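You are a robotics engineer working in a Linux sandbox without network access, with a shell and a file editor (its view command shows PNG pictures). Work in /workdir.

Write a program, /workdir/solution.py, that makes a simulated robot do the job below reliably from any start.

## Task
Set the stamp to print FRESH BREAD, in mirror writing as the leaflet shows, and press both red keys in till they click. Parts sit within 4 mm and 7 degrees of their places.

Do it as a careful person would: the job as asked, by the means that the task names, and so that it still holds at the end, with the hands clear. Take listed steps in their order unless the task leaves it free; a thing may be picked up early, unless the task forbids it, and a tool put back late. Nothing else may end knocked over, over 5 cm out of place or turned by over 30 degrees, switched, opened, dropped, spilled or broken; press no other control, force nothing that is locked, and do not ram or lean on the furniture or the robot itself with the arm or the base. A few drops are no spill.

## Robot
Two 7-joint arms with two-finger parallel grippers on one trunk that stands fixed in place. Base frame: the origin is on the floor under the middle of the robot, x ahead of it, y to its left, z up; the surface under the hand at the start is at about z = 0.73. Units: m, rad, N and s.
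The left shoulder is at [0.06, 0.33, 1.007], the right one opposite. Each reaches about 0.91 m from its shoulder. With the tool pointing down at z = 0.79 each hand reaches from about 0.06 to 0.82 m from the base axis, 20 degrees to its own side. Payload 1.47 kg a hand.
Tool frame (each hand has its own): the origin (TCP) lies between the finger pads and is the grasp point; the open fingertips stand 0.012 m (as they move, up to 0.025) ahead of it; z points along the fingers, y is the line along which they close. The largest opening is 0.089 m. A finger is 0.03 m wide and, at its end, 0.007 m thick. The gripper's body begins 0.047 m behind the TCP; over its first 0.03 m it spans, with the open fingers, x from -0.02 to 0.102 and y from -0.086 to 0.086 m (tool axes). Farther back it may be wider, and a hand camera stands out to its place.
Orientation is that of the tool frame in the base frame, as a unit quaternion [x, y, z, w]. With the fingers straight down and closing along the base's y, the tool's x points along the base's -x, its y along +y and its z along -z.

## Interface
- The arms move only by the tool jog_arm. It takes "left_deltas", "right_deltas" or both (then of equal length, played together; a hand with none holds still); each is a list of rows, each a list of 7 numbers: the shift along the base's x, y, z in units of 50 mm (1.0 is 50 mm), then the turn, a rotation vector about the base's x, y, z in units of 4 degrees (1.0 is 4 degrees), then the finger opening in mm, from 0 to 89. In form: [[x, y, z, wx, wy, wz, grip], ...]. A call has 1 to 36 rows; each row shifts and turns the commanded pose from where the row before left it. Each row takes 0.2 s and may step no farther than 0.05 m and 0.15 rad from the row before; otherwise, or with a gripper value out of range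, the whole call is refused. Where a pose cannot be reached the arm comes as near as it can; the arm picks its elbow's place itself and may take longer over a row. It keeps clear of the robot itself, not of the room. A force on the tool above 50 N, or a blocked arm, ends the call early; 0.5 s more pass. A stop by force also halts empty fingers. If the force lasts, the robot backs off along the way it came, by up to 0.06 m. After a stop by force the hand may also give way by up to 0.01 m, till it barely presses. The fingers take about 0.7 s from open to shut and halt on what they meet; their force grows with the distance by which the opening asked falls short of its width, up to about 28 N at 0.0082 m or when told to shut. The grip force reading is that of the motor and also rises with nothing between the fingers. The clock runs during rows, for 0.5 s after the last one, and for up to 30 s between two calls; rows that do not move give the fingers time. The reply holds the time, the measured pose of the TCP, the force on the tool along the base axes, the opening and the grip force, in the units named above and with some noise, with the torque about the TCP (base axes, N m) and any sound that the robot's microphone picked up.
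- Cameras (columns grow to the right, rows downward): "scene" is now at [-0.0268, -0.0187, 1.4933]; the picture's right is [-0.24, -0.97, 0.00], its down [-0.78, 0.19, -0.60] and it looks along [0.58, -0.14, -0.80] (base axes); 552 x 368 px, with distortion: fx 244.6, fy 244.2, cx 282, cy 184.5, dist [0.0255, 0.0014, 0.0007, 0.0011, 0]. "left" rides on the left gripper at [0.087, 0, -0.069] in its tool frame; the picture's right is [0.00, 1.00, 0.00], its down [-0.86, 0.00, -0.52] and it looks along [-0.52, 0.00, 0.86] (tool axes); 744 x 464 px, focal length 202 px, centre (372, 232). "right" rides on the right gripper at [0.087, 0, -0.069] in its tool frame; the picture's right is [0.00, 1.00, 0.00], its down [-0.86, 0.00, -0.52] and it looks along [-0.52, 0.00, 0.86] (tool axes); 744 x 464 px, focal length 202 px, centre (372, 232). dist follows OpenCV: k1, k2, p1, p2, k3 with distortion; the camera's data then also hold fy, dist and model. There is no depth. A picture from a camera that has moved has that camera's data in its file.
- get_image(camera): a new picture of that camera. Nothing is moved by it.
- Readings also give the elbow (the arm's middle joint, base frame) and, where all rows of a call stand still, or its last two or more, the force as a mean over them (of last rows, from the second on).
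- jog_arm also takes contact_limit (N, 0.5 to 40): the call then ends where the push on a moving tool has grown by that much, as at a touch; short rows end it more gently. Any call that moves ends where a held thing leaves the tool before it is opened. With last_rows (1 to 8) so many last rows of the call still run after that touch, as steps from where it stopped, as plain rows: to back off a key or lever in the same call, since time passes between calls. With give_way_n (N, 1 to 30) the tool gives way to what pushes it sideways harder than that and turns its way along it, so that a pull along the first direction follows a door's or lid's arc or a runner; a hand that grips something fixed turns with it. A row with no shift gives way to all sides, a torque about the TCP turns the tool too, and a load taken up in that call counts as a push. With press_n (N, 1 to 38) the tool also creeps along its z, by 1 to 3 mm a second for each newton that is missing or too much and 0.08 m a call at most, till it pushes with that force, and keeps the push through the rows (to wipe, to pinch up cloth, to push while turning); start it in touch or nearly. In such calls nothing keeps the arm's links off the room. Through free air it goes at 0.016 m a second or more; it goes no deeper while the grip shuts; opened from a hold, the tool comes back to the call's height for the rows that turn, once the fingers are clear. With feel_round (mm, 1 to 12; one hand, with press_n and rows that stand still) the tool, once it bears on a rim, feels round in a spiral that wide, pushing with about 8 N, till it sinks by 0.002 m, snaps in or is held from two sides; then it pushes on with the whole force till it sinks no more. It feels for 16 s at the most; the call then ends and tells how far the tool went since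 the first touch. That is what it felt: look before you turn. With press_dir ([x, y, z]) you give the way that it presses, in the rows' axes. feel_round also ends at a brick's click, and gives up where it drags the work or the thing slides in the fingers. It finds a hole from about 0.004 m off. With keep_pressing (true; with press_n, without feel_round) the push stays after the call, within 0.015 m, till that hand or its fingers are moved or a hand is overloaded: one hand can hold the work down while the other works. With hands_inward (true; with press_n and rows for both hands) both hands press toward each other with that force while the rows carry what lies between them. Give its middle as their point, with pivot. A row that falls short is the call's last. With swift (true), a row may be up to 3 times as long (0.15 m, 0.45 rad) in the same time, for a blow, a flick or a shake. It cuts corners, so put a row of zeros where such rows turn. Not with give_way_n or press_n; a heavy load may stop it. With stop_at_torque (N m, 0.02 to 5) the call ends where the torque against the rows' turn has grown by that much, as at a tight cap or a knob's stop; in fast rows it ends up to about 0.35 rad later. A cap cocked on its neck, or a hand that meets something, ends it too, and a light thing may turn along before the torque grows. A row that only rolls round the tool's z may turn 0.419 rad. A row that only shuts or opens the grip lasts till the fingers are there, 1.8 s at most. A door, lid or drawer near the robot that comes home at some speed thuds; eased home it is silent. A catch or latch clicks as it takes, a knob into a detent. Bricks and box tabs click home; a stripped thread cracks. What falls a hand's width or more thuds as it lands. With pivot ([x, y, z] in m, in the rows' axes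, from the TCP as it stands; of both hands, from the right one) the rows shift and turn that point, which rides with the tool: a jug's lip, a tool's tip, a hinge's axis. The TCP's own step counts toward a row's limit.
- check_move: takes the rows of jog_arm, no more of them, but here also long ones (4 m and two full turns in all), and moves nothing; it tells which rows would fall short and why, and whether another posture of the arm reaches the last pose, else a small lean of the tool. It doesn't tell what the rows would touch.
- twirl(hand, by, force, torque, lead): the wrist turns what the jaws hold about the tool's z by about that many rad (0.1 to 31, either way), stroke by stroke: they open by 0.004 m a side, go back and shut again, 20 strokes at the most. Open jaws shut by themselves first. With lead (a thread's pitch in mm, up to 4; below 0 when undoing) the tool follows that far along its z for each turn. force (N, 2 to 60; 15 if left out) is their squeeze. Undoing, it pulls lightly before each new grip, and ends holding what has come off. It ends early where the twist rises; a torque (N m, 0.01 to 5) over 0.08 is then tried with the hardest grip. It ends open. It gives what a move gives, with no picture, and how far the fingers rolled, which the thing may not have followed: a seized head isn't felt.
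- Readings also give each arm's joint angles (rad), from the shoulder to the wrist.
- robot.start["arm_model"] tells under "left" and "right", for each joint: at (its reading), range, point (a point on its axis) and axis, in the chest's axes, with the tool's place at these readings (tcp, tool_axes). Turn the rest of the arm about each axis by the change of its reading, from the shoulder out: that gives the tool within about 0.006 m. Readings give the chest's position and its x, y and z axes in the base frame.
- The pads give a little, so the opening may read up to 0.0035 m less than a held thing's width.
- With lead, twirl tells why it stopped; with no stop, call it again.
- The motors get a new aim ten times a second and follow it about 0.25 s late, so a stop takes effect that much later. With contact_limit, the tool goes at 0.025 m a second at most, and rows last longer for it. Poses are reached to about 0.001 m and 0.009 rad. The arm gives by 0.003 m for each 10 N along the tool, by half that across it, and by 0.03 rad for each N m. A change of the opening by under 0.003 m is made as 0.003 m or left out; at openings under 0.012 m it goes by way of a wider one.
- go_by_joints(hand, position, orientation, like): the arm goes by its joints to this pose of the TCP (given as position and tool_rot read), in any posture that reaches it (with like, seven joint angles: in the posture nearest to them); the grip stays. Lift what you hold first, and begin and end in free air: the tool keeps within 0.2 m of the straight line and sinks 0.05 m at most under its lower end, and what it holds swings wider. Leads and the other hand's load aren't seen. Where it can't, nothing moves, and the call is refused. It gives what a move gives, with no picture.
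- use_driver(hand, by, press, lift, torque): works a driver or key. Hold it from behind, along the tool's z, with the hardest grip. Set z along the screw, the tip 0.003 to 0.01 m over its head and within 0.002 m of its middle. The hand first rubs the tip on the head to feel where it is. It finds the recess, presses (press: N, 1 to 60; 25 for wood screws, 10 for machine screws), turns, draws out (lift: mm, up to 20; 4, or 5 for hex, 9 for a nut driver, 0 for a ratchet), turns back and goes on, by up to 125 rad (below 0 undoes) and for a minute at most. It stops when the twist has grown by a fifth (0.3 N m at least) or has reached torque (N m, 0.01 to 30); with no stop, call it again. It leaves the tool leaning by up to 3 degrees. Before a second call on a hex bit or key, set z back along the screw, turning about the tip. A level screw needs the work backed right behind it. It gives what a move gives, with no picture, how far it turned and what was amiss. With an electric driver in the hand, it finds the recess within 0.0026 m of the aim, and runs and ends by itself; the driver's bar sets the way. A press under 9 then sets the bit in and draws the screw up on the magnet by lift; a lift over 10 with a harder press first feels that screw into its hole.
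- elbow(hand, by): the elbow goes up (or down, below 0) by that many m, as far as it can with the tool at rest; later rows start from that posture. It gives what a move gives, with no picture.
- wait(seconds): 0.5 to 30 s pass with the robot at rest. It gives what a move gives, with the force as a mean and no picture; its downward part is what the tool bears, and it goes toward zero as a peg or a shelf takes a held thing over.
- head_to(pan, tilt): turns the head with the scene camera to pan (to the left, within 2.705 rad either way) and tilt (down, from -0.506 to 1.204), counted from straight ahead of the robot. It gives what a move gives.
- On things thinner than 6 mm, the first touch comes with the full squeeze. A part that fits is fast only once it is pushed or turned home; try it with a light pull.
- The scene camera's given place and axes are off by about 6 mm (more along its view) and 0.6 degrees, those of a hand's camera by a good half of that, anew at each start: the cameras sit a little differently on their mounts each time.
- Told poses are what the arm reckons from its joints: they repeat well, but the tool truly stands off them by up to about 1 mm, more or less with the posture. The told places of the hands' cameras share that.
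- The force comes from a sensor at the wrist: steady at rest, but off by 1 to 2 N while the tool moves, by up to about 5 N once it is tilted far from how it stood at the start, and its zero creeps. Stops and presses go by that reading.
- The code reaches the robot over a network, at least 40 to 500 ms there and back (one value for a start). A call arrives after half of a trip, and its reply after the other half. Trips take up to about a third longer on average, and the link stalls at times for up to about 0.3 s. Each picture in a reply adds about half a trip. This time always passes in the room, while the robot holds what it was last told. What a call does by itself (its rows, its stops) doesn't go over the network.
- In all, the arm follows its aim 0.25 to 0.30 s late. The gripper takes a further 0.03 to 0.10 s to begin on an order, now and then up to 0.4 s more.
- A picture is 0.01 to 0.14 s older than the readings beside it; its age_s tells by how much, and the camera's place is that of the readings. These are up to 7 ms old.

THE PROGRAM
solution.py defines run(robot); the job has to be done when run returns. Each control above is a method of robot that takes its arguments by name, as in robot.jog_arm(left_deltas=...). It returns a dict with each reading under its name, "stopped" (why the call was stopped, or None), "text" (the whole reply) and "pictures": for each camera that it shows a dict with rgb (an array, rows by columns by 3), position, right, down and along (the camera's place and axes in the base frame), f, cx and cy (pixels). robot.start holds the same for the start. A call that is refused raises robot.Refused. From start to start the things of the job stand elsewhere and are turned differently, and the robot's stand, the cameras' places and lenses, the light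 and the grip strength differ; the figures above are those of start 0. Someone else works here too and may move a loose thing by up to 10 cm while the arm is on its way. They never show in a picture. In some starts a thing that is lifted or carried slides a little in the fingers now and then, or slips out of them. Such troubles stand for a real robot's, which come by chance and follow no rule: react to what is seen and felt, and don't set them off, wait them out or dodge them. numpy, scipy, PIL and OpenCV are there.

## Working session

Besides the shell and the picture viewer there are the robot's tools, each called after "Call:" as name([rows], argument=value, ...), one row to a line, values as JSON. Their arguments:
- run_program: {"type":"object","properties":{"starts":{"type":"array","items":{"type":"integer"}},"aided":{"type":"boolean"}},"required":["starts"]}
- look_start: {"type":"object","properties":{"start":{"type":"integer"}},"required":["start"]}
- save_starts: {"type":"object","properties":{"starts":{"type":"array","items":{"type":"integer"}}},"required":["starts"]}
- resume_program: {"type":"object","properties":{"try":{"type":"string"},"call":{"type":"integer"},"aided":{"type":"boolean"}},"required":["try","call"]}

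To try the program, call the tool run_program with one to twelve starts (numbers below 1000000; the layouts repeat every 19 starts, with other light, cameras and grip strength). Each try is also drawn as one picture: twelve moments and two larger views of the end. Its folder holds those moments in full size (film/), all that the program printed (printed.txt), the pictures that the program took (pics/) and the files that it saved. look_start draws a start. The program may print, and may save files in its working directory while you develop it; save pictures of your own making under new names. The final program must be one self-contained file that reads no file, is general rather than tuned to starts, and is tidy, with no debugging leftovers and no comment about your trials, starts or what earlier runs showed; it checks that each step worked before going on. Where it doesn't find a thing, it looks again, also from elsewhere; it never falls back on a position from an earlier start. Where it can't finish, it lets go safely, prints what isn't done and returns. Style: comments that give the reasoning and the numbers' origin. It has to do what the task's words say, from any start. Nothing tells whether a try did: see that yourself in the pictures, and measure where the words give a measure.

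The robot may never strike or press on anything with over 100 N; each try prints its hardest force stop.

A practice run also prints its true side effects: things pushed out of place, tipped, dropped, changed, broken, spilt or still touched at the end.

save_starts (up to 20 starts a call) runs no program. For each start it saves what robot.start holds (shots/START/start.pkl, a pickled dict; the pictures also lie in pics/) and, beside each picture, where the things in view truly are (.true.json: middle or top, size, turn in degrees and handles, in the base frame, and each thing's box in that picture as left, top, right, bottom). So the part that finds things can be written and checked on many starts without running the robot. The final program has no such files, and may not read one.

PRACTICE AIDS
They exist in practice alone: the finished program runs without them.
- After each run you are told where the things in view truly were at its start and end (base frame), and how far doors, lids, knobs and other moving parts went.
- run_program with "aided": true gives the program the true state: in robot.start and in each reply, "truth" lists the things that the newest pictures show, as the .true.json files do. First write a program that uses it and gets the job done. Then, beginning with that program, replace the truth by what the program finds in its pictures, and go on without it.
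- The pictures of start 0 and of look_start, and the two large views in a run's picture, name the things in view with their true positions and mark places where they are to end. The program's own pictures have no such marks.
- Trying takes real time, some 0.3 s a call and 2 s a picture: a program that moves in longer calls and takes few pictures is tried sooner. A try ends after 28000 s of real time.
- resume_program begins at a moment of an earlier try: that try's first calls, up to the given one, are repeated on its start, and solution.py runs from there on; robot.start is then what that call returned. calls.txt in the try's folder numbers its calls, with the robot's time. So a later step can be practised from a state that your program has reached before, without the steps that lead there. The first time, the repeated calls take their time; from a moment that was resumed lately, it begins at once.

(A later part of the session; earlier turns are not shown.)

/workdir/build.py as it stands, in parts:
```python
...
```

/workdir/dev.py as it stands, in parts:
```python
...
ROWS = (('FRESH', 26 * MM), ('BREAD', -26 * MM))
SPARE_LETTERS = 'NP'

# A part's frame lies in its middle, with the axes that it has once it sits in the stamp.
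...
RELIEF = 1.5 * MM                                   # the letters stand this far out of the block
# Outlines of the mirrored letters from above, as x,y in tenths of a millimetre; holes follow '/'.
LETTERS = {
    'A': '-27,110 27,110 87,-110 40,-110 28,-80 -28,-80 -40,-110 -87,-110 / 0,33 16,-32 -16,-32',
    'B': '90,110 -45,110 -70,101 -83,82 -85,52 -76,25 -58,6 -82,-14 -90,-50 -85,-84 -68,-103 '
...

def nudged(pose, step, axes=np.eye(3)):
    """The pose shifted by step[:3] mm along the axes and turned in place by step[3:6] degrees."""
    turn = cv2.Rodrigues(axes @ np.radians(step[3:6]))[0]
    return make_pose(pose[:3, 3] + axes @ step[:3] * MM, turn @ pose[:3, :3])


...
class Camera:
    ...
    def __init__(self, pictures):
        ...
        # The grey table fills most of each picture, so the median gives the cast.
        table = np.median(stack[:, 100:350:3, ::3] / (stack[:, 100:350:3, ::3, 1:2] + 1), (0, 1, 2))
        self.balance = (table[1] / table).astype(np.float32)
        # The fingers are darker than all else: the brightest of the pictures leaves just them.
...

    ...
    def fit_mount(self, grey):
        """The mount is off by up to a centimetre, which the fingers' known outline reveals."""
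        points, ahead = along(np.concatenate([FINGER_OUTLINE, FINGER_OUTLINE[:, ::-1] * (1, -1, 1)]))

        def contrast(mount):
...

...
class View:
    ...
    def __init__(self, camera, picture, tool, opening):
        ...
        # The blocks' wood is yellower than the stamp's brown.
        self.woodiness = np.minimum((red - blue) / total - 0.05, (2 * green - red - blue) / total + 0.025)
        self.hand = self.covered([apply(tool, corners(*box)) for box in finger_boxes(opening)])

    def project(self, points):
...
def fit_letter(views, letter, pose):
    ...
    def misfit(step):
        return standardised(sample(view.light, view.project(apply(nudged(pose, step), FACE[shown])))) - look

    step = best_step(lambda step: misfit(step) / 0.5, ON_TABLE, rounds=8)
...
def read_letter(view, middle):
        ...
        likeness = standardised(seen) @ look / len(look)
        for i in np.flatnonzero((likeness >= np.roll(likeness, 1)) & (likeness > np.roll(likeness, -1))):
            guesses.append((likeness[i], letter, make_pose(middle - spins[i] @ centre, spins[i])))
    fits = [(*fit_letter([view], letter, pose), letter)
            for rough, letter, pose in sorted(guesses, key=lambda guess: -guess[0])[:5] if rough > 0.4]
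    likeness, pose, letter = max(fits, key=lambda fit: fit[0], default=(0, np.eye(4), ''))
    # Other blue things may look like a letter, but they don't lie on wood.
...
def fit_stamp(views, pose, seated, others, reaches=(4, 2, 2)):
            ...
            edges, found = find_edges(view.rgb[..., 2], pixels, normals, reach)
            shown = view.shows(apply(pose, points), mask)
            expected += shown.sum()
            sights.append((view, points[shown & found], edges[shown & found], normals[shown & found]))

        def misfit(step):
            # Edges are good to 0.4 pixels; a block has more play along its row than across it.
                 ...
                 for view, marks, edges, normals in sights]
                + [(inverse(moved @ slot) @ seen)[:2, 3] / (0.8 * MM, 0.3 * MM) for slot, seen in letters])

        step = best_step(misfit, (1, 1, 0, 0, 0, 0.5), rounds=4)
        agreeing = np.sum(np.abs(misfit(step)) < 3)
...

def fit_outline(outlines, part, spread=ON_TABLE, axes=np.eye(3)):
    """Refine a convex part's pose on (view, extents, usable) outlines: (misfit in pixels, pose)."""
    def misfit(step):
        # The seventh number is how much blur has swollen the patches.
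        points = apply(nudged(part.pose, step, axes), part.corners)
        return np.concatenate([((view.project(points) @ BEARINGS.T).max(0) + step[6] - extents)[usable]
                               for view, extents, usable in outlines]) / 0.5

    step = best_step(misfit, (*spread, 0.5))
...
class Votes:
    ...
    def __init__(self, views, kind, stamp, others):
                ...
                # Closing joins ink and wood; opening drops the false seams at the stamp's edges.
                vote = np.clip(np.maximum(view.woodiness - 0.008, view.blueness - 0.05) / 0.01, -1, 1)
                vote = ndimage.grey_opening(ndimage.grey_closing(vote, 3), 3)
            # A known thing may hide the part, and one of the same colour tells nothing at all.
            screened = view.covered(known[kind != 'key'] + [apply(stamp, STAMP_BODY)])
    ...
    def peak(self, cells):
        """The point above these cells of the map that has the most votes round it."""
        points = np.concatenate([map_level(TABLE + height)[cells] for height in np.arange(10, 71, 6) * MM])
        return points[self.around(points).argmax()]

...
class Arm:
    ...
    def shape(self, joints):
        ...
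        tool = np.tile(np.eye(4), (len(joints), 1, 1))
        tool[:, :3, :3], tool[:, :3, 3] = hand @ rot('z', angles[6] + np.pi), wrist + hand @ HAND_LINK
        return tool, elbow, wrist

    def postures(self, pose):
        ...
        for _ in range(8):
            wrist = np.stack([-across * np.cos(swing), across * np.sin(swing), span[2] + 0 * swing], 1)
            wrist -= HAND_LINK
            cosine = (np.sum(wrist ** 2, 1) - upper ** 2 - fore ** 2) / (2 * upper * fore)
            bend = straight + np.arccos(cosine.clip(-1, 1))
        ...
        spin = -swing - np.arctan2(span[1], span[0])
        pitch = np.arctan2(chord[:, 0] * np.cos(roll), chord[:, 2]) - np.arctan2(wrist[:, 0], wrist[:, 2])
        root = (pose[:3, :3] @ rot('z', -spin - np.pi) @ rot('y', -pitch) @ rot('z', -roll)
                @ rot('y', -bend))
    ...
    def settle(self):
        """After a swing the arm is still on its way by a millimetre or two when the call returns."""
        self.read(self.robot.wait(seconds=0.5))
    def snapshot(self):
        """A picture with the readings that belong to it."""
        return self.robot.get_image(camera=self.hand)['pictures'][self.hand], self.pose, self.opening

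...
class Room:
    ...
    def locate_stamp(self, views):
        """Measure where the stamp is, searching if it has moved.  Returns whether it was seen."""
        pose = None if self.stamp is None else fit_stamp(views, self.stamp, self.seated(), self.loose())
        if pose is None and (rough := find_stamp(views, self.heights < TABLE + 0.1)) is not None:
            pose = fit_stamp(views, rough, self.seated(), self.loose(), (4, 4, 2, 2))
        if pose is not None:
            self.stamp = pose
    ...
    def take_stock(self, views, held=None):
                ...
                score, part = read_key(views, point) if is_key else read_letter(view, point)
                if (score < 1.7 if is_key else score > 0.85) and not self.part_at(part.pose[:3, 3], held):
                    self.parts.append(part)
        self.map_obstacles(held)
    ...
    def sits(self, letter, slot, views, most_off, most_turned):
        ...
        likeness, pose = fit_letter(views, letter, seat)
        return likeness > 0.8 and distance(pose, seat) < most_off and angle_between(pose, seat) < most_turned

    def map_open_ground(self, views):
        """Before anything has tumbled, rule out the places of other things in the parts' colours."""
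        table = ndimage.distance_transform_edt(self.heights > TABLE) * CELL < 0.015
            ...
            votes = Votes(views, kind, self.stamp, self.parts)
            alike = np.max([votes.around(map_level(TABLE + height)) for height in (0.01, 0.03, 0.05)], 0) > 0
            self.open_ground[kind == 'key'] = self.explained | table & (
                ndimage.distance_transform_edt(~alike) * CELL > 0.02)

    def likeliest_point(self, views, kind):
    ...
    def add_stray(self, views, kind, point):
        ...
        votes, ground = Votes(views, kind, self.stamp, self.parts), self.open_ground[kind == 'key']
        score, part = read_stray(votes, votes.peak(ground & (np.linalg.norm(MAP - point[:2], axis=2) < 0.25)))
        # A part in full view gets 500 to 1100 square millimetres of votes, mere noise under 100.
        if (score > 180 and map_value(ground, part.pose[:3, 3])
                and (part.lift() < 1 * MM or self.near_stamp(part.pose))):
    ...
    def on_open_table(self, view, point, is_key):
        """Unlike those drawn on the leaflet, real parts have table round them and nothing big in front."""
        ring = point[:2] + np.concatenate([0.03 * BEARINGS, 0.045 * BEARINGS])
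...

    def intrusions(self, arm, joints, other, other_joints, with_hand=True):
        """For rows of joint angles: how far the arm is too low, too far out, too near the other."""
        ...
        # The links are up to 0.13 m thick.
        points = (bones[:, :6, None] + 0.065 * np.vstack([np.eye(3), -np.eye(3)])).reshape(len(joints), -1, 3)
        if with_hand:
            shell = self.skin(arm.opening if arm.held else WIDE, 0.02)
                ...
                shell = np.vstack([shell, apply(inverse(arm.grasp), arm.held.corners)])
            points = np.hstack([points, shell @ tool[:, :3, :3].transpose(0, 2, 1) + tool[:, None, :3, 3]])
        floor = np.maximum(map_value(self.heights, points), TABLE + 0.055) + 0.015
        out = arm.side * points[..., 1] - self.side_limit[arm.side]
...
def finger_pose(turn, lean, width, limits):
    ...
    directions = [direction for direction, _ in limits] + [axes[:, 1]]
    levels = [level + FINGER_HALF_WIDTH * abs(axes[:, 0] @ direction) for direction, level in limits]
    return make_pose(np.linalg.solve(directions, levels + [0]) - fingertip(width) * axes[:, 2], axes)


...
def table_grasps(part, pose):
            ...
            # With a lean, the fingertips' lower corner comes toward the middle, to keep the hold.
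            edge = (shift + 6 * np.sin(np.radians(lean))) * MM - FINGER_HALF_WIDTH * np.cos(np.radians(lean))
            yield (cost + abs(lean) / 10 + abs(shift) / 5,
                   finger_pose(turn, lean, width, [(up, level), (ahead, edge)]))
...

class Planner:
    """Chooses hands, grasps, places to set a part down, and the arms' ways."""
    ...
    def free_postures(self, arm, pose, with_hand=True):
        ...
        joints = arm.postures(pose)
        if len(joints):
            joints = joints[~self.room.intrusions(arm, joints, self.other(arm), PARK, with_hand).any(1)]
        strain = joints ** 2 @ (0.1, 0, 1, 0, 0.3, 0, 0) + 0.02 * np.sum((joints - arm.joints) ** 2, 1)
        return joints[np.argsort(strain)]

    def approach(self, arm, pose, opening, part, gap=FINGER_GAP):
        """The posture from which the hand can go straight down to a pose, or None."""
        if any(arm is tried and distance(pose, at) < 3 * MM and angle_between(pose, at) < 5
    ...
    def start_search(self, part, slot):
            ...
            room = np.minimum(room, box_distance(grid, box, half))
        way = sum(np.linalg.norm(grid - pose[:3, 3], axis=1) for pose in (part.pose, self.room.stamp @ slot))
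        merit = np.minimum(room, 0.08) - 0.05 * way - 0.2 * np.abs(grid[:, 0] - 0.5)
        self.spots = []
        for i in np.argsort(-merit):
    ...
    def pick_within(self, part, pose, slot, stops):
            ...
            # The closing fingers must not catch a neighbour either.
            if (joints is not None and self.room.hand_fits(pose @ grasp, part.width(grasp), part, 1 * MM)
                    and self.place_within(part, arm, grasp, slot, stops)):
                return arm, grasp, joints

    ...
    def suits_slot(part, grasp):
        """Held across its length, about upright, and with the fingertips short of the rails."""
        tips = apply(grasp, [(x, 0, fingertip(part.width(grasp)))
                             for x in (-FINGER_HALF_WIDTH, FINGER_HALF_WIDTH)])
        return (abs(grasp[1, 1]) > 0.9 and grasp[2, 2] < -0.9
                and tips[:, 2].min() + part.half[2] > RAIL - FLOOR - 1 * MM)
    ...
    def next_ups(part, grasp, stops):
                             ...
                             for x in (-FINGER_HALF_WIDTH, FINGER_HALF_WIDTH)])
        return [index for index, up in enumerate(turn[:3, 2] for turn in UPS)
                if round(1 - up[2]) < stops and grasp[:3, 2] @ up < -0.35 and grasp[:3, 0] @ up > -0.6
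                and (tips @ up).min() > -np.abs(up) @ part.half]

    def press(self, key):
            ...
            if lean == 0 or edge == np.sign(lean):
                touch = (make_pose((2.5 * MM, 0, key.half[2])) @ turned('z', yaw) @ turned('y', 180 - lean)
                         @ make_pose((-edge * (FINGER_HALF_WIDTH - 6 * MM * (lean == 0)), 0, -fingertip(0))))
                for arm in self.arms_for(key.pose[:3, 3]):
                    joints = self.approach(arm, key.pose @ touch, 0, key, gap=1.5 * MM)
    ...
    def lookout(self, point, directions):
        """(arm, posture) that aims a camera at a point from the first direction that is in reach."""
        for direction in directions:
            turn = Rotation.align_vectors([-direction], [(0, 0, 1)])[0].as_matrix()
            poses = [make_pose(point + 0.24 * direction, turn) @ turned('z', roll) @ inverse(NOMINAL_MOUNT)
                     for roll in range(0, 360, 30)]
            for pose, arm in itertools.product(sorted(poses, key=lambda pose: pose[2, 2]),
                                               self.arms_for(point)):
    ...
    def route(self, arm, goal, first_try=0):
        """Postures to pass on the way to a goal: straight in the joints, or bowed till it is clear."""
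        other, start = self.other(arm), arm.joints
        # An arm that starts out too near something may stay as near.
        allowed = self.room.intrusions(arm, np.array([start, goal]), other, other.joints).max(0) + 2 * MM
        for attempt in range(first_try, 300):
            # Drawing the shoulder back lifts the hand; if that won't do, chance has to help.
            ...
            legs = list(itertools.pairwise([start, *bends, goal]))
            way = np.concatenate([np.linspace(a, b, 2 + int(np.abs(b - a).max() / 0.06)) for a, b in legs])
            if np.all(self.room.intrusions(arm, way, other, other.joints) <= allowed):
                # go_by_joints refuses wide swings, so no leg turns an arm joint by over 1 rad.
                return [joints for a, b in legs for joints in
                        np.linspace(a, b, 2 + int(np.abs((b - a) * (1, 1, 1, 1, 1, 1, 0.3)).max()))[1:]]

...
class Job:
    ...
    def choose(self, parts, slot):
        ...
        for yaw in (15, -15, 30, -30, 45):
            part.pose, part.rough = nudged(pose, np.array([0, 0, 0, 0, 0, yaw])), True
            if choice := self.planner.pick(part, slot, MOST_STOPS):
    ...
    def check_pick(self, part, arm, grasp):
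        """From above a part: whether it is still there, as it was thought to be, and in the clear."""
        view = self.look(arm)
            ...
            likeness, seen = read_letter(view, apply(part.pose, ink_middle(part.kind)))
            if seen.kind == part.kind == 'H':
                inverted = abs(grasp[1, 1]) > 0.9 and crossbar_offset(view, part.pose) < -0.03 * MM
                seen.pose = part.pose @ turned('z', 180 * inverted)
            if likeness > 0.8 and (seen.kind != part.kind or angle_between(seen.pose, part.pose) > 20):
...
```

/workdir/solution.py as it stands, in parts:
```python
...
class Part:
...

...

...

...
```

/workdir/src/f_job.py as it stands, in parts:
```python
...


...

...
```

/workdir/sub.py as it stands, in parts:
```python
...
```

View /workdir/v/a.png

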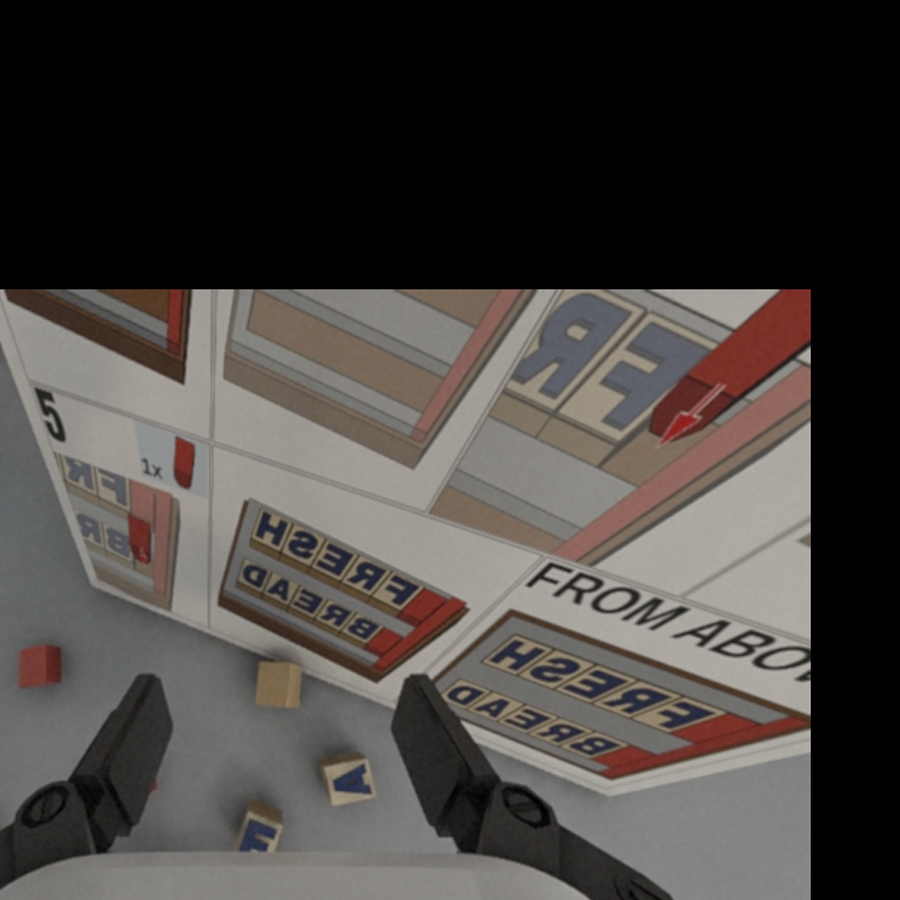

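```bash
cd /workdir; python3 - <<'E'
from sub import sub
sub('f_job.py','''            if np.abs(arm.joints - goal).max() < 0.05:
                return
            route = self.planner.route(arm, goal, first_try=2 * attempt)
            if route and all(arm.swing_to(joints) for joints in route):
                return None if goal is PARK else arm.settle()
        raise Stuck(f'the {arm.hand} arm found no way')
''','''            if np.abs(arm.joints - goal).max() < 0.05:
                return
            route = self.planner.route(arm, goal, first_try=2 * attempt)
            if route and all(arm.swing_to(joints) for joints in route):
                arm.settle()
                return
        raise Stuck(f'the {arm.hand} arm found no way')
''')
sub('f_job.py','''        self.survey()
        tries''','''        self.survey()
        if not all(arm.camera.trusted for arm in self.arms):
            self.survey(SURVEY_SHIFTS[0])
        tries''')
sub('f_job.py','''SURVEY_HEIGHT = TABLE + 0.25
''','''SURVEY_HEIGHT = TABLE + 0.25
SURVEY_SHIFTS = ((-0.03, 0.09), (-0.02, -0.08), (0, 0))     # for further looks: more than a finger
MOST_TRIES = 25                 # for one part: enough for several drops, each with all its stops
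''')
sub('f_job.py','for shift in ((-0.03, 0.09), (-0.02, -0.08), (0, 0)):','for shift in SURVEY_SHIFTS:')
sub('f_job.py','> 25:','> MOST_TRIES:')
sub('f_job.py','''        self.room.locate_stamp(views)
        return [part for part in self.room.seated()
                if part.kind != 'key' and not self.room.sits(part.kind, part.slot, views, 4 * MM, 7)]
''','''        if not views:
            raise Stuck('no camera gets a look at the stamp')
        self.room.locate_stamp(views)
        blocks = [part for part in self.room.seated() if part.kind != 'key']
        # The limits are the task's.
        return [part for part in blocks if not self.room.sits(part.kind, part.slot, views, 4 * MM, 7)]
''')
sub('f_job.py','''        if doubtful := [part for part in parts if part.doubtful]:
            return self.settle_doubt(doubtful[0])
''','''        if doubtful := [part for part in parts if part.doubtful]:
            self.settle_doubt(doubtful[0])
            return
''')
sub('f_job.py','''            # A key's test is its click, which may already have come.
            part.locked = kind == 'key' and arm.clicks > clicks
            if part.locked or not lost if kind == 'key' else self.room.sits(kind, slot, [view], 2.5 * MM, 5):
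                return self.room.seat(part, slot)
            lost = self.jostled = True
''','''            if kind == 'key':
                # A key's test is its click, which comes with the press if it hasn't yet.
                part.locked = arm.clicks > clicks
                is_in = part.locked or not lost
            else:
                # Well inside the task's limits, so that the row's errors don't add up.
                is_in = self.room.sits(kind, slot, [view], 2.5 * MM, 5)
            if is_in:
                self.room.seat(part, slot)
                return
            lost = self.jostled = True
''')
sub('f_job.py','''{left or "the last check"}.')
    job.withdraw()''','''{left or "the last check"}.')
    finally:
        job.withdraw()''')
sub('d_room.py','''        # A part in full view gets 500 to 1100 square millimetres of votes, mere noise under 100.
''','''        # A whole part covers some 900 square millimetres; a fifth will do, as it may lie in a channel.
''')
E
python3 build.py; awk 'length>100{print FILENAME":"FNR": "length}' src/?_*.py | tr '\n' ' '; python3 -m pyflakes solution.py 2>&1 | head
cat > induce2.py <<'E'

# ======== induced boxed-in drops (development only) ========
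_rng = np.random.default_rng(int(abs(hash(str(time.time()))) % 100000))
_ins = Job.insert
_done = set()
def _insert(job, arm, slot):
    if id(slot) in _done or _rng.random() < 0.3: _done.add(id(slot)); return _ins(job, arm, slot)
    _done.add(id(slot))
    part = arm.held; a = _rng.uniform(20, 50) * _rng.choice([-1, 1])
    reach = abs(np.sin(np.radians(a))) * part.half[0] + abs(np.cos(np.radians(a))) * part.half[1]
    spot = job.room.stamp @ make_pose((slot[0, 3] * 0.8, np.sign(slot[1, 3]) * (0.056 + reach + 0.001), 0.028 + part.half[2])) @ turned('z', a)
    arm.jog(hover(spot @ arm.grasp)); arm.jog(spot @ arm.grasp, contact_limit=4)
    _log('INDUCED boxed', a)
    arm.set_grip(arm.hold + OPEN_BY)
    raise Dropped
Job.insert = _insert
E
./mk.sh && cat induce2.py >> solution.py
```

```text
src/b_vision.py:47: 101 src/b_vision.py:108: 106 src/b_vision.py:199: 108 src/b_vision.py:221: 105 src/b_vision.py:224: 103 src/b_vision.py:340: 102 src/b_vision.py:348: 107 src/b_vision.py:385: 103 src/b_vision.py:438: 102 src/b_vision.py:457: 107 src/c_arm.py:57: 102 src/c_arm.py:70: 103 src/c_arm.py:77: 106 src/c_arm.py:117: 101 src/c_arm.py:122: 101 src/d_room.py:62: 104 src/d_room.py:94: 106 src/d_room.py:117: 109 src/d_room.py:120: 101 src/d_room.py:124: 109 src/d_room.py:134: 110 src/d_room.py:135: 103 src/d_room.py:146: 107 src/d_room.py:195: 110 src/d_room.py:200: 107 src/e_plan.py:29: 101 src/e_plan.py:30: 101 src/e_plan.py:65: 109 src/e_plan.py:95: 104 src/e_plan.py:96: 103 src/e_plan.py:119: 109 src/e_plan.py:154: 105 src/e_plan.py:192: 102 src/e_plan.py:201: 107 src/e_plan.py:202: 109 src/e_plan.py:209: 101 src/e_plan.py:212: 107 src/e_plan.py:220: 103 src/e_plan.py:223: 105 src/e_plan.py:232: 107 src/e_plan.py:236: 104 src/f_job.py:184: 102 src/f_job.py:249: 102 src/f_job.py:260: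 103 
python3.13: No module named pyflakes
```

Call:
run_program(starts=[49,50], aided=true)

```text
start 49: the program ran to its end; ended at 664 s after 361 calls; force stops 0; side effects: none; picture: runs/022_start49/film.png
truly, at the start (base frame, m): word stamp middle [0.6, -0.018, 0.749], turned -71.0 degrees; letter h block middle [0.653, -0.368, 0.744], turned -97.0 degrees; letter s block middle [0.603, 0.113, 0.744], turned 147.0 degrees; letter e block middle [0.647, -0.184, 0.744], turned 131.0 degrees; letter r block middle [0.464, 0.134, 0.744], turned -93.0 degrees; letter f block middle [0.728, -0.093, 0.744], turned -114.0 degrees; letter d block middle [0.459, -0.079, 0.744], turned -109.0 degrees; letter a block middle [0.545, -0.418, 0.744], turned -129.0 degrees; letter e block middle [0.508, -0.171, 0.744], turned -8.0 degrees; letter r block middle [0.456, 0.188, 0.744], turned 62.0 degrees; letter b block middle [0.732, -0.189, 0.744], turned -132.0 degrees; red lock key middle [0.403, -0.176, 0.738], turned 173.0 degrees; red lock key middle [0.422, 0.04, 0.738], turned 91.0 degrees; letter n block middle [0.555, -0.252, 0.744], turned -1.0 degrees; letter p block middle [0.555, 0.234, 0.744], turned -84.0 degrees; brass bearing middle [0.545, -0.545, 0.742], turned -85.0 degrees
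truly, at the end (base frame, m): word stamp middle [0.598, -0.015, 0.749], turned -71.0 degrees; letter h block middle [0.604, 0.047, 0.77], turned -71.0 degrees; letter s block middle [0.613, 0.024, 0.77], turned -71.0 degrees; letter e block middle [0.668, 0.019, 0.744], turned -101.0 degrees; letter r block middle [0.628, -0.022, 0.77], turned -71.0 degrees; letter f block middle [0.685, -0.016, 0.744], turned -34.0 degrees; letter d block middle [0.459, -0.079, 0.744], turned -109.0 degrees; letter a block middle [0.545, -0.418, 0.744], turned -129.0 degrees; letter e block middle [0.62, 0.001, 0.77], turned -71.0 degrees; letter r block middle [0.456, 0.188, 0.744], turned 62.0 degrees; letter b block middle [0.732, -0.189, 0.744], turned -132.0 degrees; red lock key middle [0.403, -0.176, 0.738], turned 173.0 degrees; red lock key middle [0.422, 0.04, 0.738], turned 91.0 degrees; letter n block middle [0.555, -0.252, 0.744], turned -1.0 degrees; letter p block middle [0.555, 0.234, 0.744], turned -84.0 degrees; brass bearing middle [0.545, -0.545, 0.742], turned -85.0 degrees
Stopped: no hand can get at the F.  Not done: the F of FRESH, the key of FRESH, the D of BREAD, the A of BREAD, the E of BREAD, the R of BREAD, the B of BREAD, the key of BREAD.

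start 50: the program ran to its end; ended at 1536 s after 988 calls; force stops 0; side effects: none; picture: runs/022_start50/film.png
truly, at the start (base frame, m): word stamp middle [0.482, -0.019, 0.749], turned 153.0 degrees; letter h block middle [0.623, 0.052, 0.744], turned 79.0 degrees; letter s block middle [0.638, 0.408, 0.744], turned -163.0 degrees; letter e block middle [0.607, -0.214, 0.744], turned 148.0 degrees; letter r block middle [0.696, -0.126, 0.744], turned -59.0 degrees; letter f block middle [0.693, 0.111, 0.744], turned -153.0 degrees; letter d block middle [0.603, 0.207, 0.744], turned -106.0 degrees; letter a block middle [0.75, -0.172, 0.744], turned 108.0 degrees; letter e block middle [0.666, 0.221, 0.744], turned 133.0 degrees; letter r block middle [0.646, 0.342, 0.744], turned 64.0 degrees; letter b block middle [0.67, -0.065, 0.744], turned 163.0 degrees; red lock key middle [0.755, 0.046, 0.738], turned 153.0 degrees; red lock key middle [0.663, -0.01, 0.738], turned 43.0 degrees; letter n block middle [0.555, -0.202, 0.744], turned -1.0 degrees; blue bearing middle [0.62, -0.495, 0.747], turned -94.0 degrees; letter p block middle [0.555, 0.284, 0.744], turned -84.0 degrees
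truly, at the end (base frame, m): word stamp middle [0.485, -0.02, 0.749], turned 151.0 degrees; letter h block middle [0.523, -0.069, 0.77], turned 151.0 degrees; letter s block middle [0.501, -0.058, 0.77], turned 151.0 degrees; letter e block middle [0.505, -0.001, 0.77], turned 151.0 degrees; letter r block middle [0.459, -0.035, 0.77], turned 151.0 degrees; letter f block middle [0.438, -0.023, 0.77], turned 151.0 degrees; letter d block middle [0.547, -0.024, 0.77], turned 151.0 degrees; letter a block middle [0.527, -0.012, 0.77], turned 151.0 degrees; letter e block middle [0.48, -0.047, 0.77], turned 151.0 degrees; letter r block middle [0.485, 0.01, 0.77], turned 151.0 degrees; letter b block middle [0.463, 0.022, 0.77], turned 151.0 degrees; red lock key middle [0.42, -0.013, 0.768], turned 151.0 degrees; red lock key middle [0.445, 0.032, 0.768], turned -29.0 degrees; letter p block middle [0.555, 0.284, 0.744], turned -84.0 degrees; letter n block middle [0.555, -0.202, 0.744], turned -1.0 degrees; brass bearing middle [0.545, -0.495, 0.742], turned -85.0 degrees
```

```bash
cd /workdir; for d in runs/022_*; do echo $d $(grep -c INDUCED $d/log.txt) $(grep -c "NOT PICKED" $d/log.txt) $(grep -c "survey" $d/log.txt); grep "Error\|  DROPPED\|stopped in\|INDUCED\|closed\|NOT PICKED" $d/log.txt | cut -c1-90; grep VERDICT $d/log.txt | tail -1 | cut -c1-100; done
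```

```text
runs/022_start49 4 0 1
[79 141]   closed 30.0 [ 0.2  0.1 -0.1] (606 43 796|107 l-0)
[124 224] INDUCED boxed 30.405417428344016
[185 336] INDUCED boxed -29.72102307245413
[227 405] INDUCED boxed -28.90918602169866
[260 474]   closed 30.0 [0.4 0.8 0.2] (756 -42 761|179 l20)
[300 551]   closed 30.0 [ 0.6  0.  -3.4] (532 155 758|-60 l-60)
[349 642] INDUCED boxed 36.47325217820745
[358 656] VERDICT ['F 62.4 37 0', 'key 245.3 18 90', 'D 147.6 38 0', 'A 426.6 58 0', 'E 52.0 0 0', '
runs/022_start50 10 1 1
[47 72] INDUCED boxed 24.56873277815372
[113 171] INDUCED boxed -37.0863553129101
[129 196]   closed 24.1 [ 0.1 -0.1  0.3] (468 -105 758|58 l-0)
[146 222]    jog_arm stopped in row 4 (right hand): the held thing left the tool; the comm
[146 222]   DROPPED S (457 -159 820|90 l0) in stamp frame [-40.  136.2  89.8]
[178 266] INDUCED boxed -43.00975864245173
[231 352]   closed 30.2 [-0.4  0.2  0.1] (470 -42 794|149 l-0)
[279 429] INDUCED boxed 20.33482857723012
[307 476]   NOT PICKED 46.8
[334 524]   closed 27.7 [-0.3  0.1  0.2] (390 -78 758|36 l0)
[374 592]   closed 29.9 [1.4 0.9 0.6] (482 140 758|-0 l-60)
[477 742] INDUCED boxed -39.80669524551479
[570 888] INDUCED boxed -34.0749489209705
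[598 934]   closed 29.9 [ 0.5  0.1 -0.8] (554 94 758|-66 l-60)
[647 1008] INDUCED boxed 26.100320086246718
[748 1162] INDUCED boxed 22.604698953890075
[806 1252] INDUCED boxed -49.98651881440928
[840 1309]   closed 29.9 [-0.1 -0.4 -0.8] (487 117 758|-77 l-60)
[880 1370]   closed 15.8 [0.5 0.2 1.5] (387 -77 758|39 l-60)
[914 1423] INDUCED boxed 46.61640372337992
[936 1460]   closed 32.8 [-0.7 -0.4 -0.7] (482 76 758|50 l-0)
[984 1531] VERDICT good clicks 2
```

```bash
cd /workdir; cat > t29.py <<'E'
from sh import *
class R:
    start={'text':''}
    for h,j in (('left',PARK),('right',PARK)):
        start.update({h+'_tool_rot':[0,1,0,0],h+'_position':[.4,.3,1.],h+'_joint angles':j.tolist(),h+'_opening':.089,h+'_force':[0,0,0]})
rng=np.random.default_rng(int(sys.argv[1])); res=collections.Counter(); T=[]
for run in sys.argv[2:]:
    SS=shots(run); V=[s['view'] for s in SS[:6]]; j=Job(R); r=j.room
    for v in V: r.bare|=bare_table(v)
    r.locate_stamp(V); r.map_obstacles(); r.take_stock(V); parts=list(r.parts); ex=r.explained.copy()
    for it in range(25):
        i=rng.integers(12); w,k,slot=j.steps[i]; r.parts=[]; r.explained=ex.copy()
        pool=[Part(p.kind,p.pose.copy()) for p in parts]
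        for _,kk,sl in j.steps[:i+1]:
            p=next(p for p in pool if p.kind==kk and p.slot is None)
            if sl is not slot: p.slot,p.pose=sl,r.stamp@sl
        r.parts=[q for q in pool if q.kind!=k or q is p or q.slot is not None or True]
        a=p.pose[:2,3]+(r.stamp[:2,3]-p.pose[:2,3])*rng.uniform(0,.7); d=rng.normal(0,.06,2)
        up=UPS[0] if False else (np.eye(4) if (k!='key' and rng.random()<.75) else turned('y',90) if k=='key' else UPS[rng.integers(6)])
        ya=rng.uniform(0,360); ok=False
        for f in np.linspace(1,-1,200):
            p.pose=p.resting(a+d*f,up,ya); pts=apply(p.pose,skin(-p.half,p.half,.006))
            if all(box_distance(pts,b,h).min()>.001 for b,h in r.boxes(p)) and (map_value(r.heights,pts)<=TABLE).all(): ok=True; break
        if not ok or p.pose[0,3]<.32: continue
        p.rough=k!='key' and p.pose[2,2]<.9; was=p.pose.copy(); r.map_obstacles(); t0=time.time()
        try: j.choose([p],slot); o='askew' if angle_between(was,p.pose)>1 else 'ok'
        except Stuck:
            o='stuck'; print(run,k,was[:2,3]*1e3,was[2,:3],'gaps',sorted(round(box_distance(pts,b,h).min()*1e3) for b,h in r.boxes(p))[:3],'stamp %.0f'%(box_distance(pts,*r.boxes(p)[0]).min()*1e3),flush=True)
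        res[o]+=1; T.append(time.time()-t0)
print(res,'max t %.1f'%max(T))
E
(timeout 560 python3 t29.py 1 020_start38 020_start40 020_start41 020_start42 020_start43 020_start44 > o1.txt 2>&1 &) ; sleep 3; timeout 560 python3 t29.py 2 021_start45 021_start46 021_start47 021_start48 022_start49 022_start50; sleep 5; cat o1.txt
```

```text
021_start47 E [685.  144.9] [0. 0. 1.] gaps [8, 18, 71] stamp 8
021_start48 F [627.1 205.1] [0. 0. 1.] gaps [2, 17, 18] stamp 2
Counter({'ok': 139, 'askew': 7, 'stuck': 2}) max t 1.5
020_start40 F [763.6 -27.8] [0. 0. 1.] gaps [2, 57, 69] stamp 2
Counter({'ok': 137, 'askew': 7, 'stuck': 1}) max t 1.1
```

```bash
cd /workdir; python3 - <<'E'
from sub import sub
B,C,D,P,J='b_vision.py','c_arm.py','d_room.py','e_plan.py','f_job.py'
sub(B,'''        table = np.median(stack[:, 100:350:3, ::3] / (stack[:, 100:350:3, ::3, 1:2] + 1), (0, 1, 2))
''','''        middle = stack[:, 100:350:3, ::3]
        table = np.median(middle / (middle[..., 1:2] + 1), (0, 1, 2))
''')
sub(B,'''        points, ahead = along(np.concatenate([FINGER_OUTLINE, FINGER_OUTLINE[:, ::-1] * (1, -1, 1)]))
''','''        points, ahead = along(np.vstack([FINGER_OUTLINE, FINGER_OUTLINE[:, ::-1] * (1, -1, 1)]))
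''')
sub(B,'''        self.woodiness = np.minimum((red - blue) / total - 0.05, (2 * green - red - blue) / total + 0.025)
''','''        self.woodiness = np.minimum((red - blue) / total - 0.05,
                                    (2 * green - red - blue) / total + 0.025)
''')
sub(B,'''        return standardised(sample(view.light, view.project(apply(nudged(pose, step), FACE[shown])))) - look
''','''        pixels = view.project(apply(nudged(pose, step), FACE[shown]))
        return standardised(sample(view.light, pixels)) - look
''')
sub(B,'''        for i in np.flatnonzero((likeness >= np.roll(likeness, 1)) & (likeness > np.roll(likeness, -1))):
''','''        for i in np.flatnonzero(likeness == ndimage.maximum_filter1d(likeness, 3, mode='wrap')):
''')
sub(B,'''    fits = [(*fit_letter([view], letter, pose), letter)
            for rough, letter, pose in sorted(guesses, key=lambda guess: -guess[0])[:5] if rough > 0.4]
''','''    guesses.sort(key=lambda guess: -guess[0])
    fits = [(*fit_letter([view], letter, pose), letter)
            for rough, letter, pose in guesses[:5] if rough > 0.4]
''')
sub(B,'''            shown = view.shows(apply(pose, points), mask)
            expected += shown.sum()
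            sights.append((view, points[shown & found], edges[shown & found], normals[shown & found]))
''','''            shown = view.shows(apply(pose, points), mask)
            expected += shown.sum()
            found &= shown
            sights.append((view, points[found], edges[found], normals[found]))
''')
sub(B,'''                + [(inverse(moved @ slot) @ seen)[:2, 3] / (0.8 * MM, 0.3 * MM) for slot, seen in letters])
''','''                + [(inverse(moved @ slot) @ seen)[:2, 3] / (0.8 * MM, 0.3 * MM)
                   for slot, seen in letters])
''')
sub(B,'''def fit_outline(outlines, part, spread=ON_TABLE, axes=np.eye(3)):''','''def fit_outline(outlines, part, spread=ON_TABLE):''')
sub(B,'''        points = apply(nudged(part.pose, step, axes), part.corners)
        return np.concatenate([((view.project(points) @ BEARINGS.T).max(0) + step[6] - extents)[usable]
                               for view, extents, usable in outlines]) / 0.5
''','''        points = apply(nudged(part.pose, step), part.corners)
        return np.concatenate([(view.project(points) @ BEARINGS.T - extents).max(0)[usable] + step[6]
                               for view, extents, usable in outlines]) / 0.5
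'''.replace("np.concatenate([(view.project(points) @ BEARINGS.T - extents).max(0)[usable] + step[6]\n                               for","np.hstack([(view.project(points) @ BEARINGS.T - extents).max(0)[usable] + step[6]\n                          for"))
sub(B,'nudged(part.pose, step, axes)','nudged(part.pose, step)')
sub(B,'''                vote = np.clip(np.maximum(view.woodiness - 0.008, view.blueness - 0.05) / 0.01, -1, 1)
                vote = ndimage.grey_opening(ndimage.grey_closing(vote, 3), 3)
''','''                vote = np.maximum(view.woodiness - 0.008, view.blueness - 0.05) / 0.01
                vote = ndimage.grey_opening(ndimage.grey_closing(vote.clip(-1, 1), 3), 3)
''')
sub(B,'''        points = np.concatenate([map_level(TABLE + height)[cells] for height in np.arange(10, 71, 6) * MM])
''','''        points = np.vstack([map_level(TABLE + z * MM)[cells] for z in range(10, 71, 6)])
''')
sub('a_base.py','''def nudged(pose, step, axes=np.eye(3)):
    """The pose shifted by step[:3] mm along the axes and turned in place by step[3:6] degrees."""
    turn = cv2.Rodrigues(axes @ np.radians(step[3:6]))[0]
    return make_pose(pose[:3, 3] + axes @ step[:3] * MM, turn @ pose[:3, :3])
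''','''def nudged(pose, step):
    """The pose shifted by step[:3] millimetres and turned in place by step[3:6] degrees."""
    turn = cv2.Rodrigues(np.radians(step[3:6]))[0]
    return make_pose(pose[:3, 3] + np.multiply(step[:3], MM), turn @ pose[:3, :3])
''')
sub('a_base.py',"SPARE_LETTERS = 'NP'\n","")
sub('a_base.py',"# Outlines of the mirrored letters from above, as x,y in tenths of a millimetre; holes follow '/'.\n","# Outlines of the mirrored letters from above, as x,y in tenths of a millimetre; holes follow '/'.\n# N and P are spares, which are read so that they are left alone.\n")
sub(C,'''        tool[:, :3, :3], tool[:, :3, 3] = hand @ rot('z', angles[6] + np.pi), wrist + hand @ HAND_LINK
''','''        tool[:, :3, :3] = hand @ rot('z', angles[6] + np.pi)
        tool[:, :3, 3] = wrist + hand @ HAND_LINK
''')
sub(C,'''            wrist = np.stack([-across * np.cos(swing), across * np.sin(swing), span[2] + 0 * swing], 1)
            wrist -= HAND_LINK
''','''            wrist = rot('z', -swing) @ (-across, 0, span[2]) - HAND_LINK
''')
sub(C,'''        pitch = np.arctan2(chord[:, 0] * np.cos(roll), chord[:, 2]) - np.arctan2(wrist[:, 0], wrist[:, 2])
''','''        pitch = (np.arctan2(chord[:, 0] * np.cos(roll), chord[:, 2])
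                 - np.arctan2(wrist[:, 0], wrist[:, 2]))
''')
sub(C,'"""After a swing the arm is still on its way by a millimetre or two when the call returns."""','"""The arm follows its aim late, so it is still moving when a swing\'s call returns."""')
sub(C,'''        return self.robot.get_image(camera=self.hand)['pictures'][self.hand], self.pose, self.opening''','''        picture = self.robot.get_image(camera=self.hand)['pictures'][self.hand]
        return picture, self.pose, self.opening''')
sub(D,'''        pose = None if self.stamp is None else fit_stamp(views, self.stamp, self.seated(), self.loose())
''','''        pose = None
        if self.stamp is not None:
            pose = fit_stamp(views, self.stamp, self.seated(), self.loose())
''')
sub(D,'''                if (score < 1.7 if is_key else score > 0.85) and not self.part_at(part.pose[:3, 3], held):
''','''                # A key's score is a misfit in pixels, a letter's is a likeness.
                is_real = score < 1.7 if is_key else score > 0.85
                if is_real and not self.part_at(part.pose[:3, 3], held):
''')
sub(D,'''        return likeness > 0.8 and distance(pose, seat) < most_off and angle_between(pose, seat) < most_turned
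''','''        return (likeness > 0.8 and distance(pose, seat) < most_off
                and angle_between(pose, seat) < most_turned)
''')
sub(D,'"""Before anything has tumbled, rule out the places of other things in the parts\' colours."""','"""Before any part has tumbled, rule out the places of other things in its colours."""')
sub(D,'''            alike = np.max([votes.around(map_level(TABLE + height)) for height in (0.01, 0.03, 0.05)], 0) > 0
            self.open_ground[kind == 'key'] = self.explained | table & (
                ndimage.distance_transform_edt(~alike) * CELL > 0.02)
''','''            unlike = np.all([votes.around(map_level(TABLE + z)) <= 0 for z in (0.01, 0.03, 0.05)], 0)
            clear = ndimage.distance_transform_edt(unlike) * CELL > 0.02
            self.open_ground[kind == 'key'] = self.explained | (table & clear)
'''.replace("for z in (0.01, 0.03, 0.05)], 0)","\n                             for z in (0.01, 0.03, 0.05)], 0)").replace("<= 0 \n","<= 0\n"))
sub(D,'''        score, part = read_stray(votes, votes.peak(ground & (np.linalg.norm(MAP - point[:2], axis=2) < 0.25)))
        # A whole part covers some 900 square millimetres; a fifth will do, as it may lie in a channel.
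''','''        near = np.linalg.norm(MAP - point[:2], axis=2) < 0.25
        score, part = read_stray(votes, votes.peak(ground & near))
        # A part covers some 900 square millimetres; a fifth will do, as a channel may hide it.
''')
sub(D,'"""Unlike those drawn on the leaflet, real parts have table round them and nothing big in front."""','"""Unlike the leaflet\'s drawings, real parts have table all round and are in free view."""')
sub(D,'''    def intrusions(self, arm, joints, other, other_joints, with_hand=True):''','''    def intrusions(self, arm, joints, other, other_joints, with_hand=True):''')
sub(D,'''        points = (bones[:, :6, None] + 0.065 * np.vstack([np.eye(3), -np.eye(3)])).reshape(len(joints), -1, 3)
''','''        points = np.hstack([bones[:, :6] + 0.065 * way for way in (*np.eye(3), *-np.eye(3))])
''')
sub(D,'''            points = np.hstack([points, shell @ tool[:, :3, :3].transpose(0, 2, 1) + tool[:, None, :3, 3]])
''','''            shells = shell @ tool[:, :3, :3].transpose(0, 2, 1) + tool[:, None, :3, 3]
            points = np.hstack([points, shells])
''')
sub(P,'''    levels = [level + FINGER_HALF_WIDTH * abs(axes[:, 0] @ direction) for direction, level in limits]
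    return make_pose(np.linalg.solve(directions, levels + [0]) - fingertip(width) * axes[:, 2], axes)
''','''    levels = [level + FINGER_HALF_WIDTH * abs(axes[:, 0] @ way) for way, level in limits] + [0]
    return make_pose(np.linalg.solve(directions, levels) - fingertip(width) * axes[:, 2], axes)


def fingertip_corners(part, grasp):
    """The two ends of the fingertips' edge, in the frame of the part that they hold."""
    tip = fingertip(part.width(grasp))
    return apply(grasp, [(-FINGER_HALF_WIDTH, 0, tip), (FINGER_HALF_WIDTH, 0, tip)])
''')
s=open('src/'+P).read(); t='''        tips = apply(grasp, [(x, 0, fingertip(part.width(grasp)))
                             for x in (-FINGER_HALF_WIDTH, FINGER_HALF_WIDTH)])
'''; assert s.count(t)==2; open('src/'+P,'w').write(s.replace(t,'        tips = fingertip_corners(part, grasp)\n'))
sub(P,'''            edge = (shift + 6 * np.sin(np.radians(lean))) * MM - FINGER_HALF_WIDTH * np.cos(np.radians(lean))
''','''            angle = np.radians(lean)
            edge = (shift + 6 * np.sin(angle)) * MM - FINGER_HALF_WIDTH * np.cos(angle)
''')
sub(P,'''        if len(joints):
            joints = joints[~self.room.intrusions(arm, joints, self.other(arm), PARK, with_hand).any(1)]
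        strain = joints ** 2 @ (0.1, 0, 1, 0, 0.3, 0, 0) + 0.02 * np.sum((joints - arm.joints) ** 2, 1)
        return joints[np.argsort(strain)]
''','''        if len(joints):
            depths = self.room.intrusions(arm, joints, self.other(arm), PARK, with_hand)
            joints = joints[~depths.any(1)]
        # Little roll in the upper arm keeps the elbow up; after that, a short way counts.
        strain = joints ** 2 @ (0.1, 0, 1, 0, 0.3, 0, 0)
        return joints[np.argsort(strain + 0.02 * np.sum((joints - arm.joints) ** 2, 1))]
''')
sub(P,'''        way = sum(np.linalg.norm(grid - pose[:3, 3], axis=1) for pose in (part.pose, self.room.stamp @ slot))
''','''        way = sum(np.linalg.norm(grid - pose[:3, 3], axis=1)
                  for pose in (part.pose, self.room.stamp @ slot))
''')
sub(P,'''            if (joints is not None and self.room.hand_fits(pose @ grasp, part.width(grasp), part, 1 * MM)
''','''            if (joints is not None
                    and self.room.hand_fits(pose @ grasp, part.width(grasp), part, 1 * MM)
''')
sub(P,'''        return [index for index, up in enumerate(turn[:3, 2] for turn in UPS)
                if round(1 - up[2]) < stops and grasp[:3, 2] @ up < -0.35 and grasp[:3, 0] @ up > -0.6
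                and (tips @ up).min() > -np.abs(up) @ part.half]
''','''        # The tool has to point downward, with the camera and the fingertips off the table.
        return [index for index, up in enumerate(turn[:3, 2] for turn in UPS)
                if round(1 - up[2]) < stops and grasp[:3, 2] @ up < -0.35
                and grasp[:3, 0] @ up > -0.6 and (tips @ up).min() > -np.abs(up) @ part.half]
''')
sub(P,'''                touch = (make_pose((2.5 * MM, 0, key.half[2])) @ turned('z', yaw) @ turned('y', 180 - lean)
                         @ make_pose((-edge * (FINGER_HALF_WIDTH - 6 * MM * (lean == 0)), 0, -fingertip(0))))
''','''                aside = edge * (FINGER_HALF_WIDTH - 6 * MM * (lean == 0))
                touch = (make_pose((2.5 * MM, 0, key.half[2])) @ turned('z', yaw)
                         @ turned('y', 180 - lean) @ make_pose((-aside, 0, -fingertip(0))))
''')
sub(P,'"""(arm, posture) that aims a camera at a point from the first direction that is in reach."""','"""(arm, posture) that aims a camera at a point from the first direction in reach."""')
sub(P,'''            poses = [make_pose(point + 0.24 * direction, turn) @ turned('z', roll) @ inverse(NOMINAL_MOUNT)
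                     for roll in range(0, 360, 30)]
''','''            # From 0.24 m a letter still reads well, and the fingers stay above the kit.
            eye = make_pose(point + 0.24 * direction, turn)
            poses = [eye @ turned('z', roll) @ inverse(NOMINAL_MOUNT) for roll in range(0, 360, 30)]
''')
sub(P,'"""Postures to pass on the way to a goal: straight in the joints, or bowed till it is clear."""','"""Postures on the way to a goal: straight in the joints, or bowed till it is clear."""')
sub(P,'''        allowed = self.room.intrusions(arm, np.array([start, goal]), other, other.joints).max(0) + 2 * MM
''','''        allowed = self.room.intrusions(arm, np.array([start, goal]), other, other.joints).max(0)
''')
sub(P,'''            way = np.concatenate([np.linspace(a, b, 2 + int(np.abs(b - a).max() / 0.06)) for a, b in legs])
            if np.all(self.room.intrusions(arm, way, other, other.joints) <= allowed):
                # go_by_joints refuses wide swings, so no leg turns an arm joint by over 1 rad.
                return [joints for a, b in legs for joints in
                        np.linspace(a, b, 2 + int(np.abs((b - a) * (1, 1, 1, 1, 1, 1, 0.3)).max()))[1:]]''','''            way = np.vstack([[start], *(in_steps(a, b, 0.06) for a, b in legs)])
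            if np.all(self.room.intrusions(arm, way, other, other.joints) <= allowed + 2 * MM):
                # go_by_joints refuses wide swings, so only the tool's roll may take over 1 rad.
                return [joints for a, b in legs for joints in in_steps(a, b, (1,) * 6 + (3.3,))]''')
sub(P,'''class Planner:''','''def in_steps(start, goal, longest):
    """Evenly spaced postures after the start, up to the goal."""
    return np.linspace(start, goal, 2 + int(np.max(np.abs(goal - start) / longest)))[1:]


class Planner:''')
sub(J,'''        return [part for part in blocks if not self.room.sits(part.kind, part.slot, views, 4 * MM, 7)]
''','''        return [part for part in blocks
                if not self.room.sits(part.kind, part.slot, views, 4 * MM, 7)]
''')
sub(J,'nudged(pose, np.array([0, 0, 0, 0, 0, yaw]))','nudged(pose, (0, 0, 0, 0, 0, yaw))')
sub(J,'"""From above a part: whether it is still there, as it was thought to be, and in the clear."""','"""From above a part: whether it is still there as expected, and in the clear."""')
sub(J,'''            if likeness > 0.8 and (seen.kind != part.kind or angle_between(seen.pose, part.pose) > 20):
''','''            misread = seen.kind != part.kind or angle_between(seen.pose, part.pose) > 20
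            if misread and likeness > 0.8:
''')
sub(J,'''            if seen.kind == part.kind == 'H':
''','''            if seen.kind == part.kind == 'H':
                # Its two ways up differ too little for the fit to tell.
''')
E
cp dev.py dev_old.py; python3 build.py dev.py; awk 'length>100{print FILENAME":"FNR": "length}' src/?_*.py; python3 - <<'E'
import ast,re,collections
s=open('dev.py').read(); t=ast.parse(s)
names=set()
for n in ast.walk(t):
    if isinstance(n,(ast.FunctionDef,ast.ClassDef)): names.add(n.name)
    if isinstance(n,ast.Name) and isinstance(n.ctx,ast.Store): names.add(n.id)
    if isinstance(n,ast.Attribute) and isinstance(n.ctx,ast.Store): names.add(n.attr)
    if isinstance(n,ast.arg): names.add(n.arg)
loads=collections.Counter([n.id for n in ast.walk(t) if isinstance(n,ast.Name) and isinstance(n.ctx,ast.Load)]+[n.attr for n in ast.walk(t) if isinstance(n,ast.Attribute) and isinstance(n.ctx,ast.Load)])
print('unused',[n for n in names if not loads[n]])
print('self.tool', len(re.findall(r'\.tool\b',s)), 'warmth',len(re.findall(r'\.warmth\b',s)))
import dev,dev_old,numpy as np
class R:
    start={'text':''}
    for h in ('left','right'): start.update({h+'_tool_rot':[0,1,0,0],h+'_position':[.4,.3,1.],h+'_joint angles':[0]*7,h+'_opening':.089,h+'_force':[0,0,0]})
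p=dev.make_pose((.6,.1,.85))@dev.turned('z',40)@dev.turned('y',170)
a,b=dev.Arm(R,'left').postures(p),dev_old.Arm(R,'left').postures(p); print(a.shape,b.shape,np.abs(a-b).max())
E
python3 t26.py 022
```

```text
unused ['__init__', '_']
self.tool 1 warmth 2
(68, 7) (68, 7) 0.0
022_start49 ABDEEFHNPRRSkk max 4.3 []
022_start50 ABDEEFHNPRRSkk max 2.0 []
```

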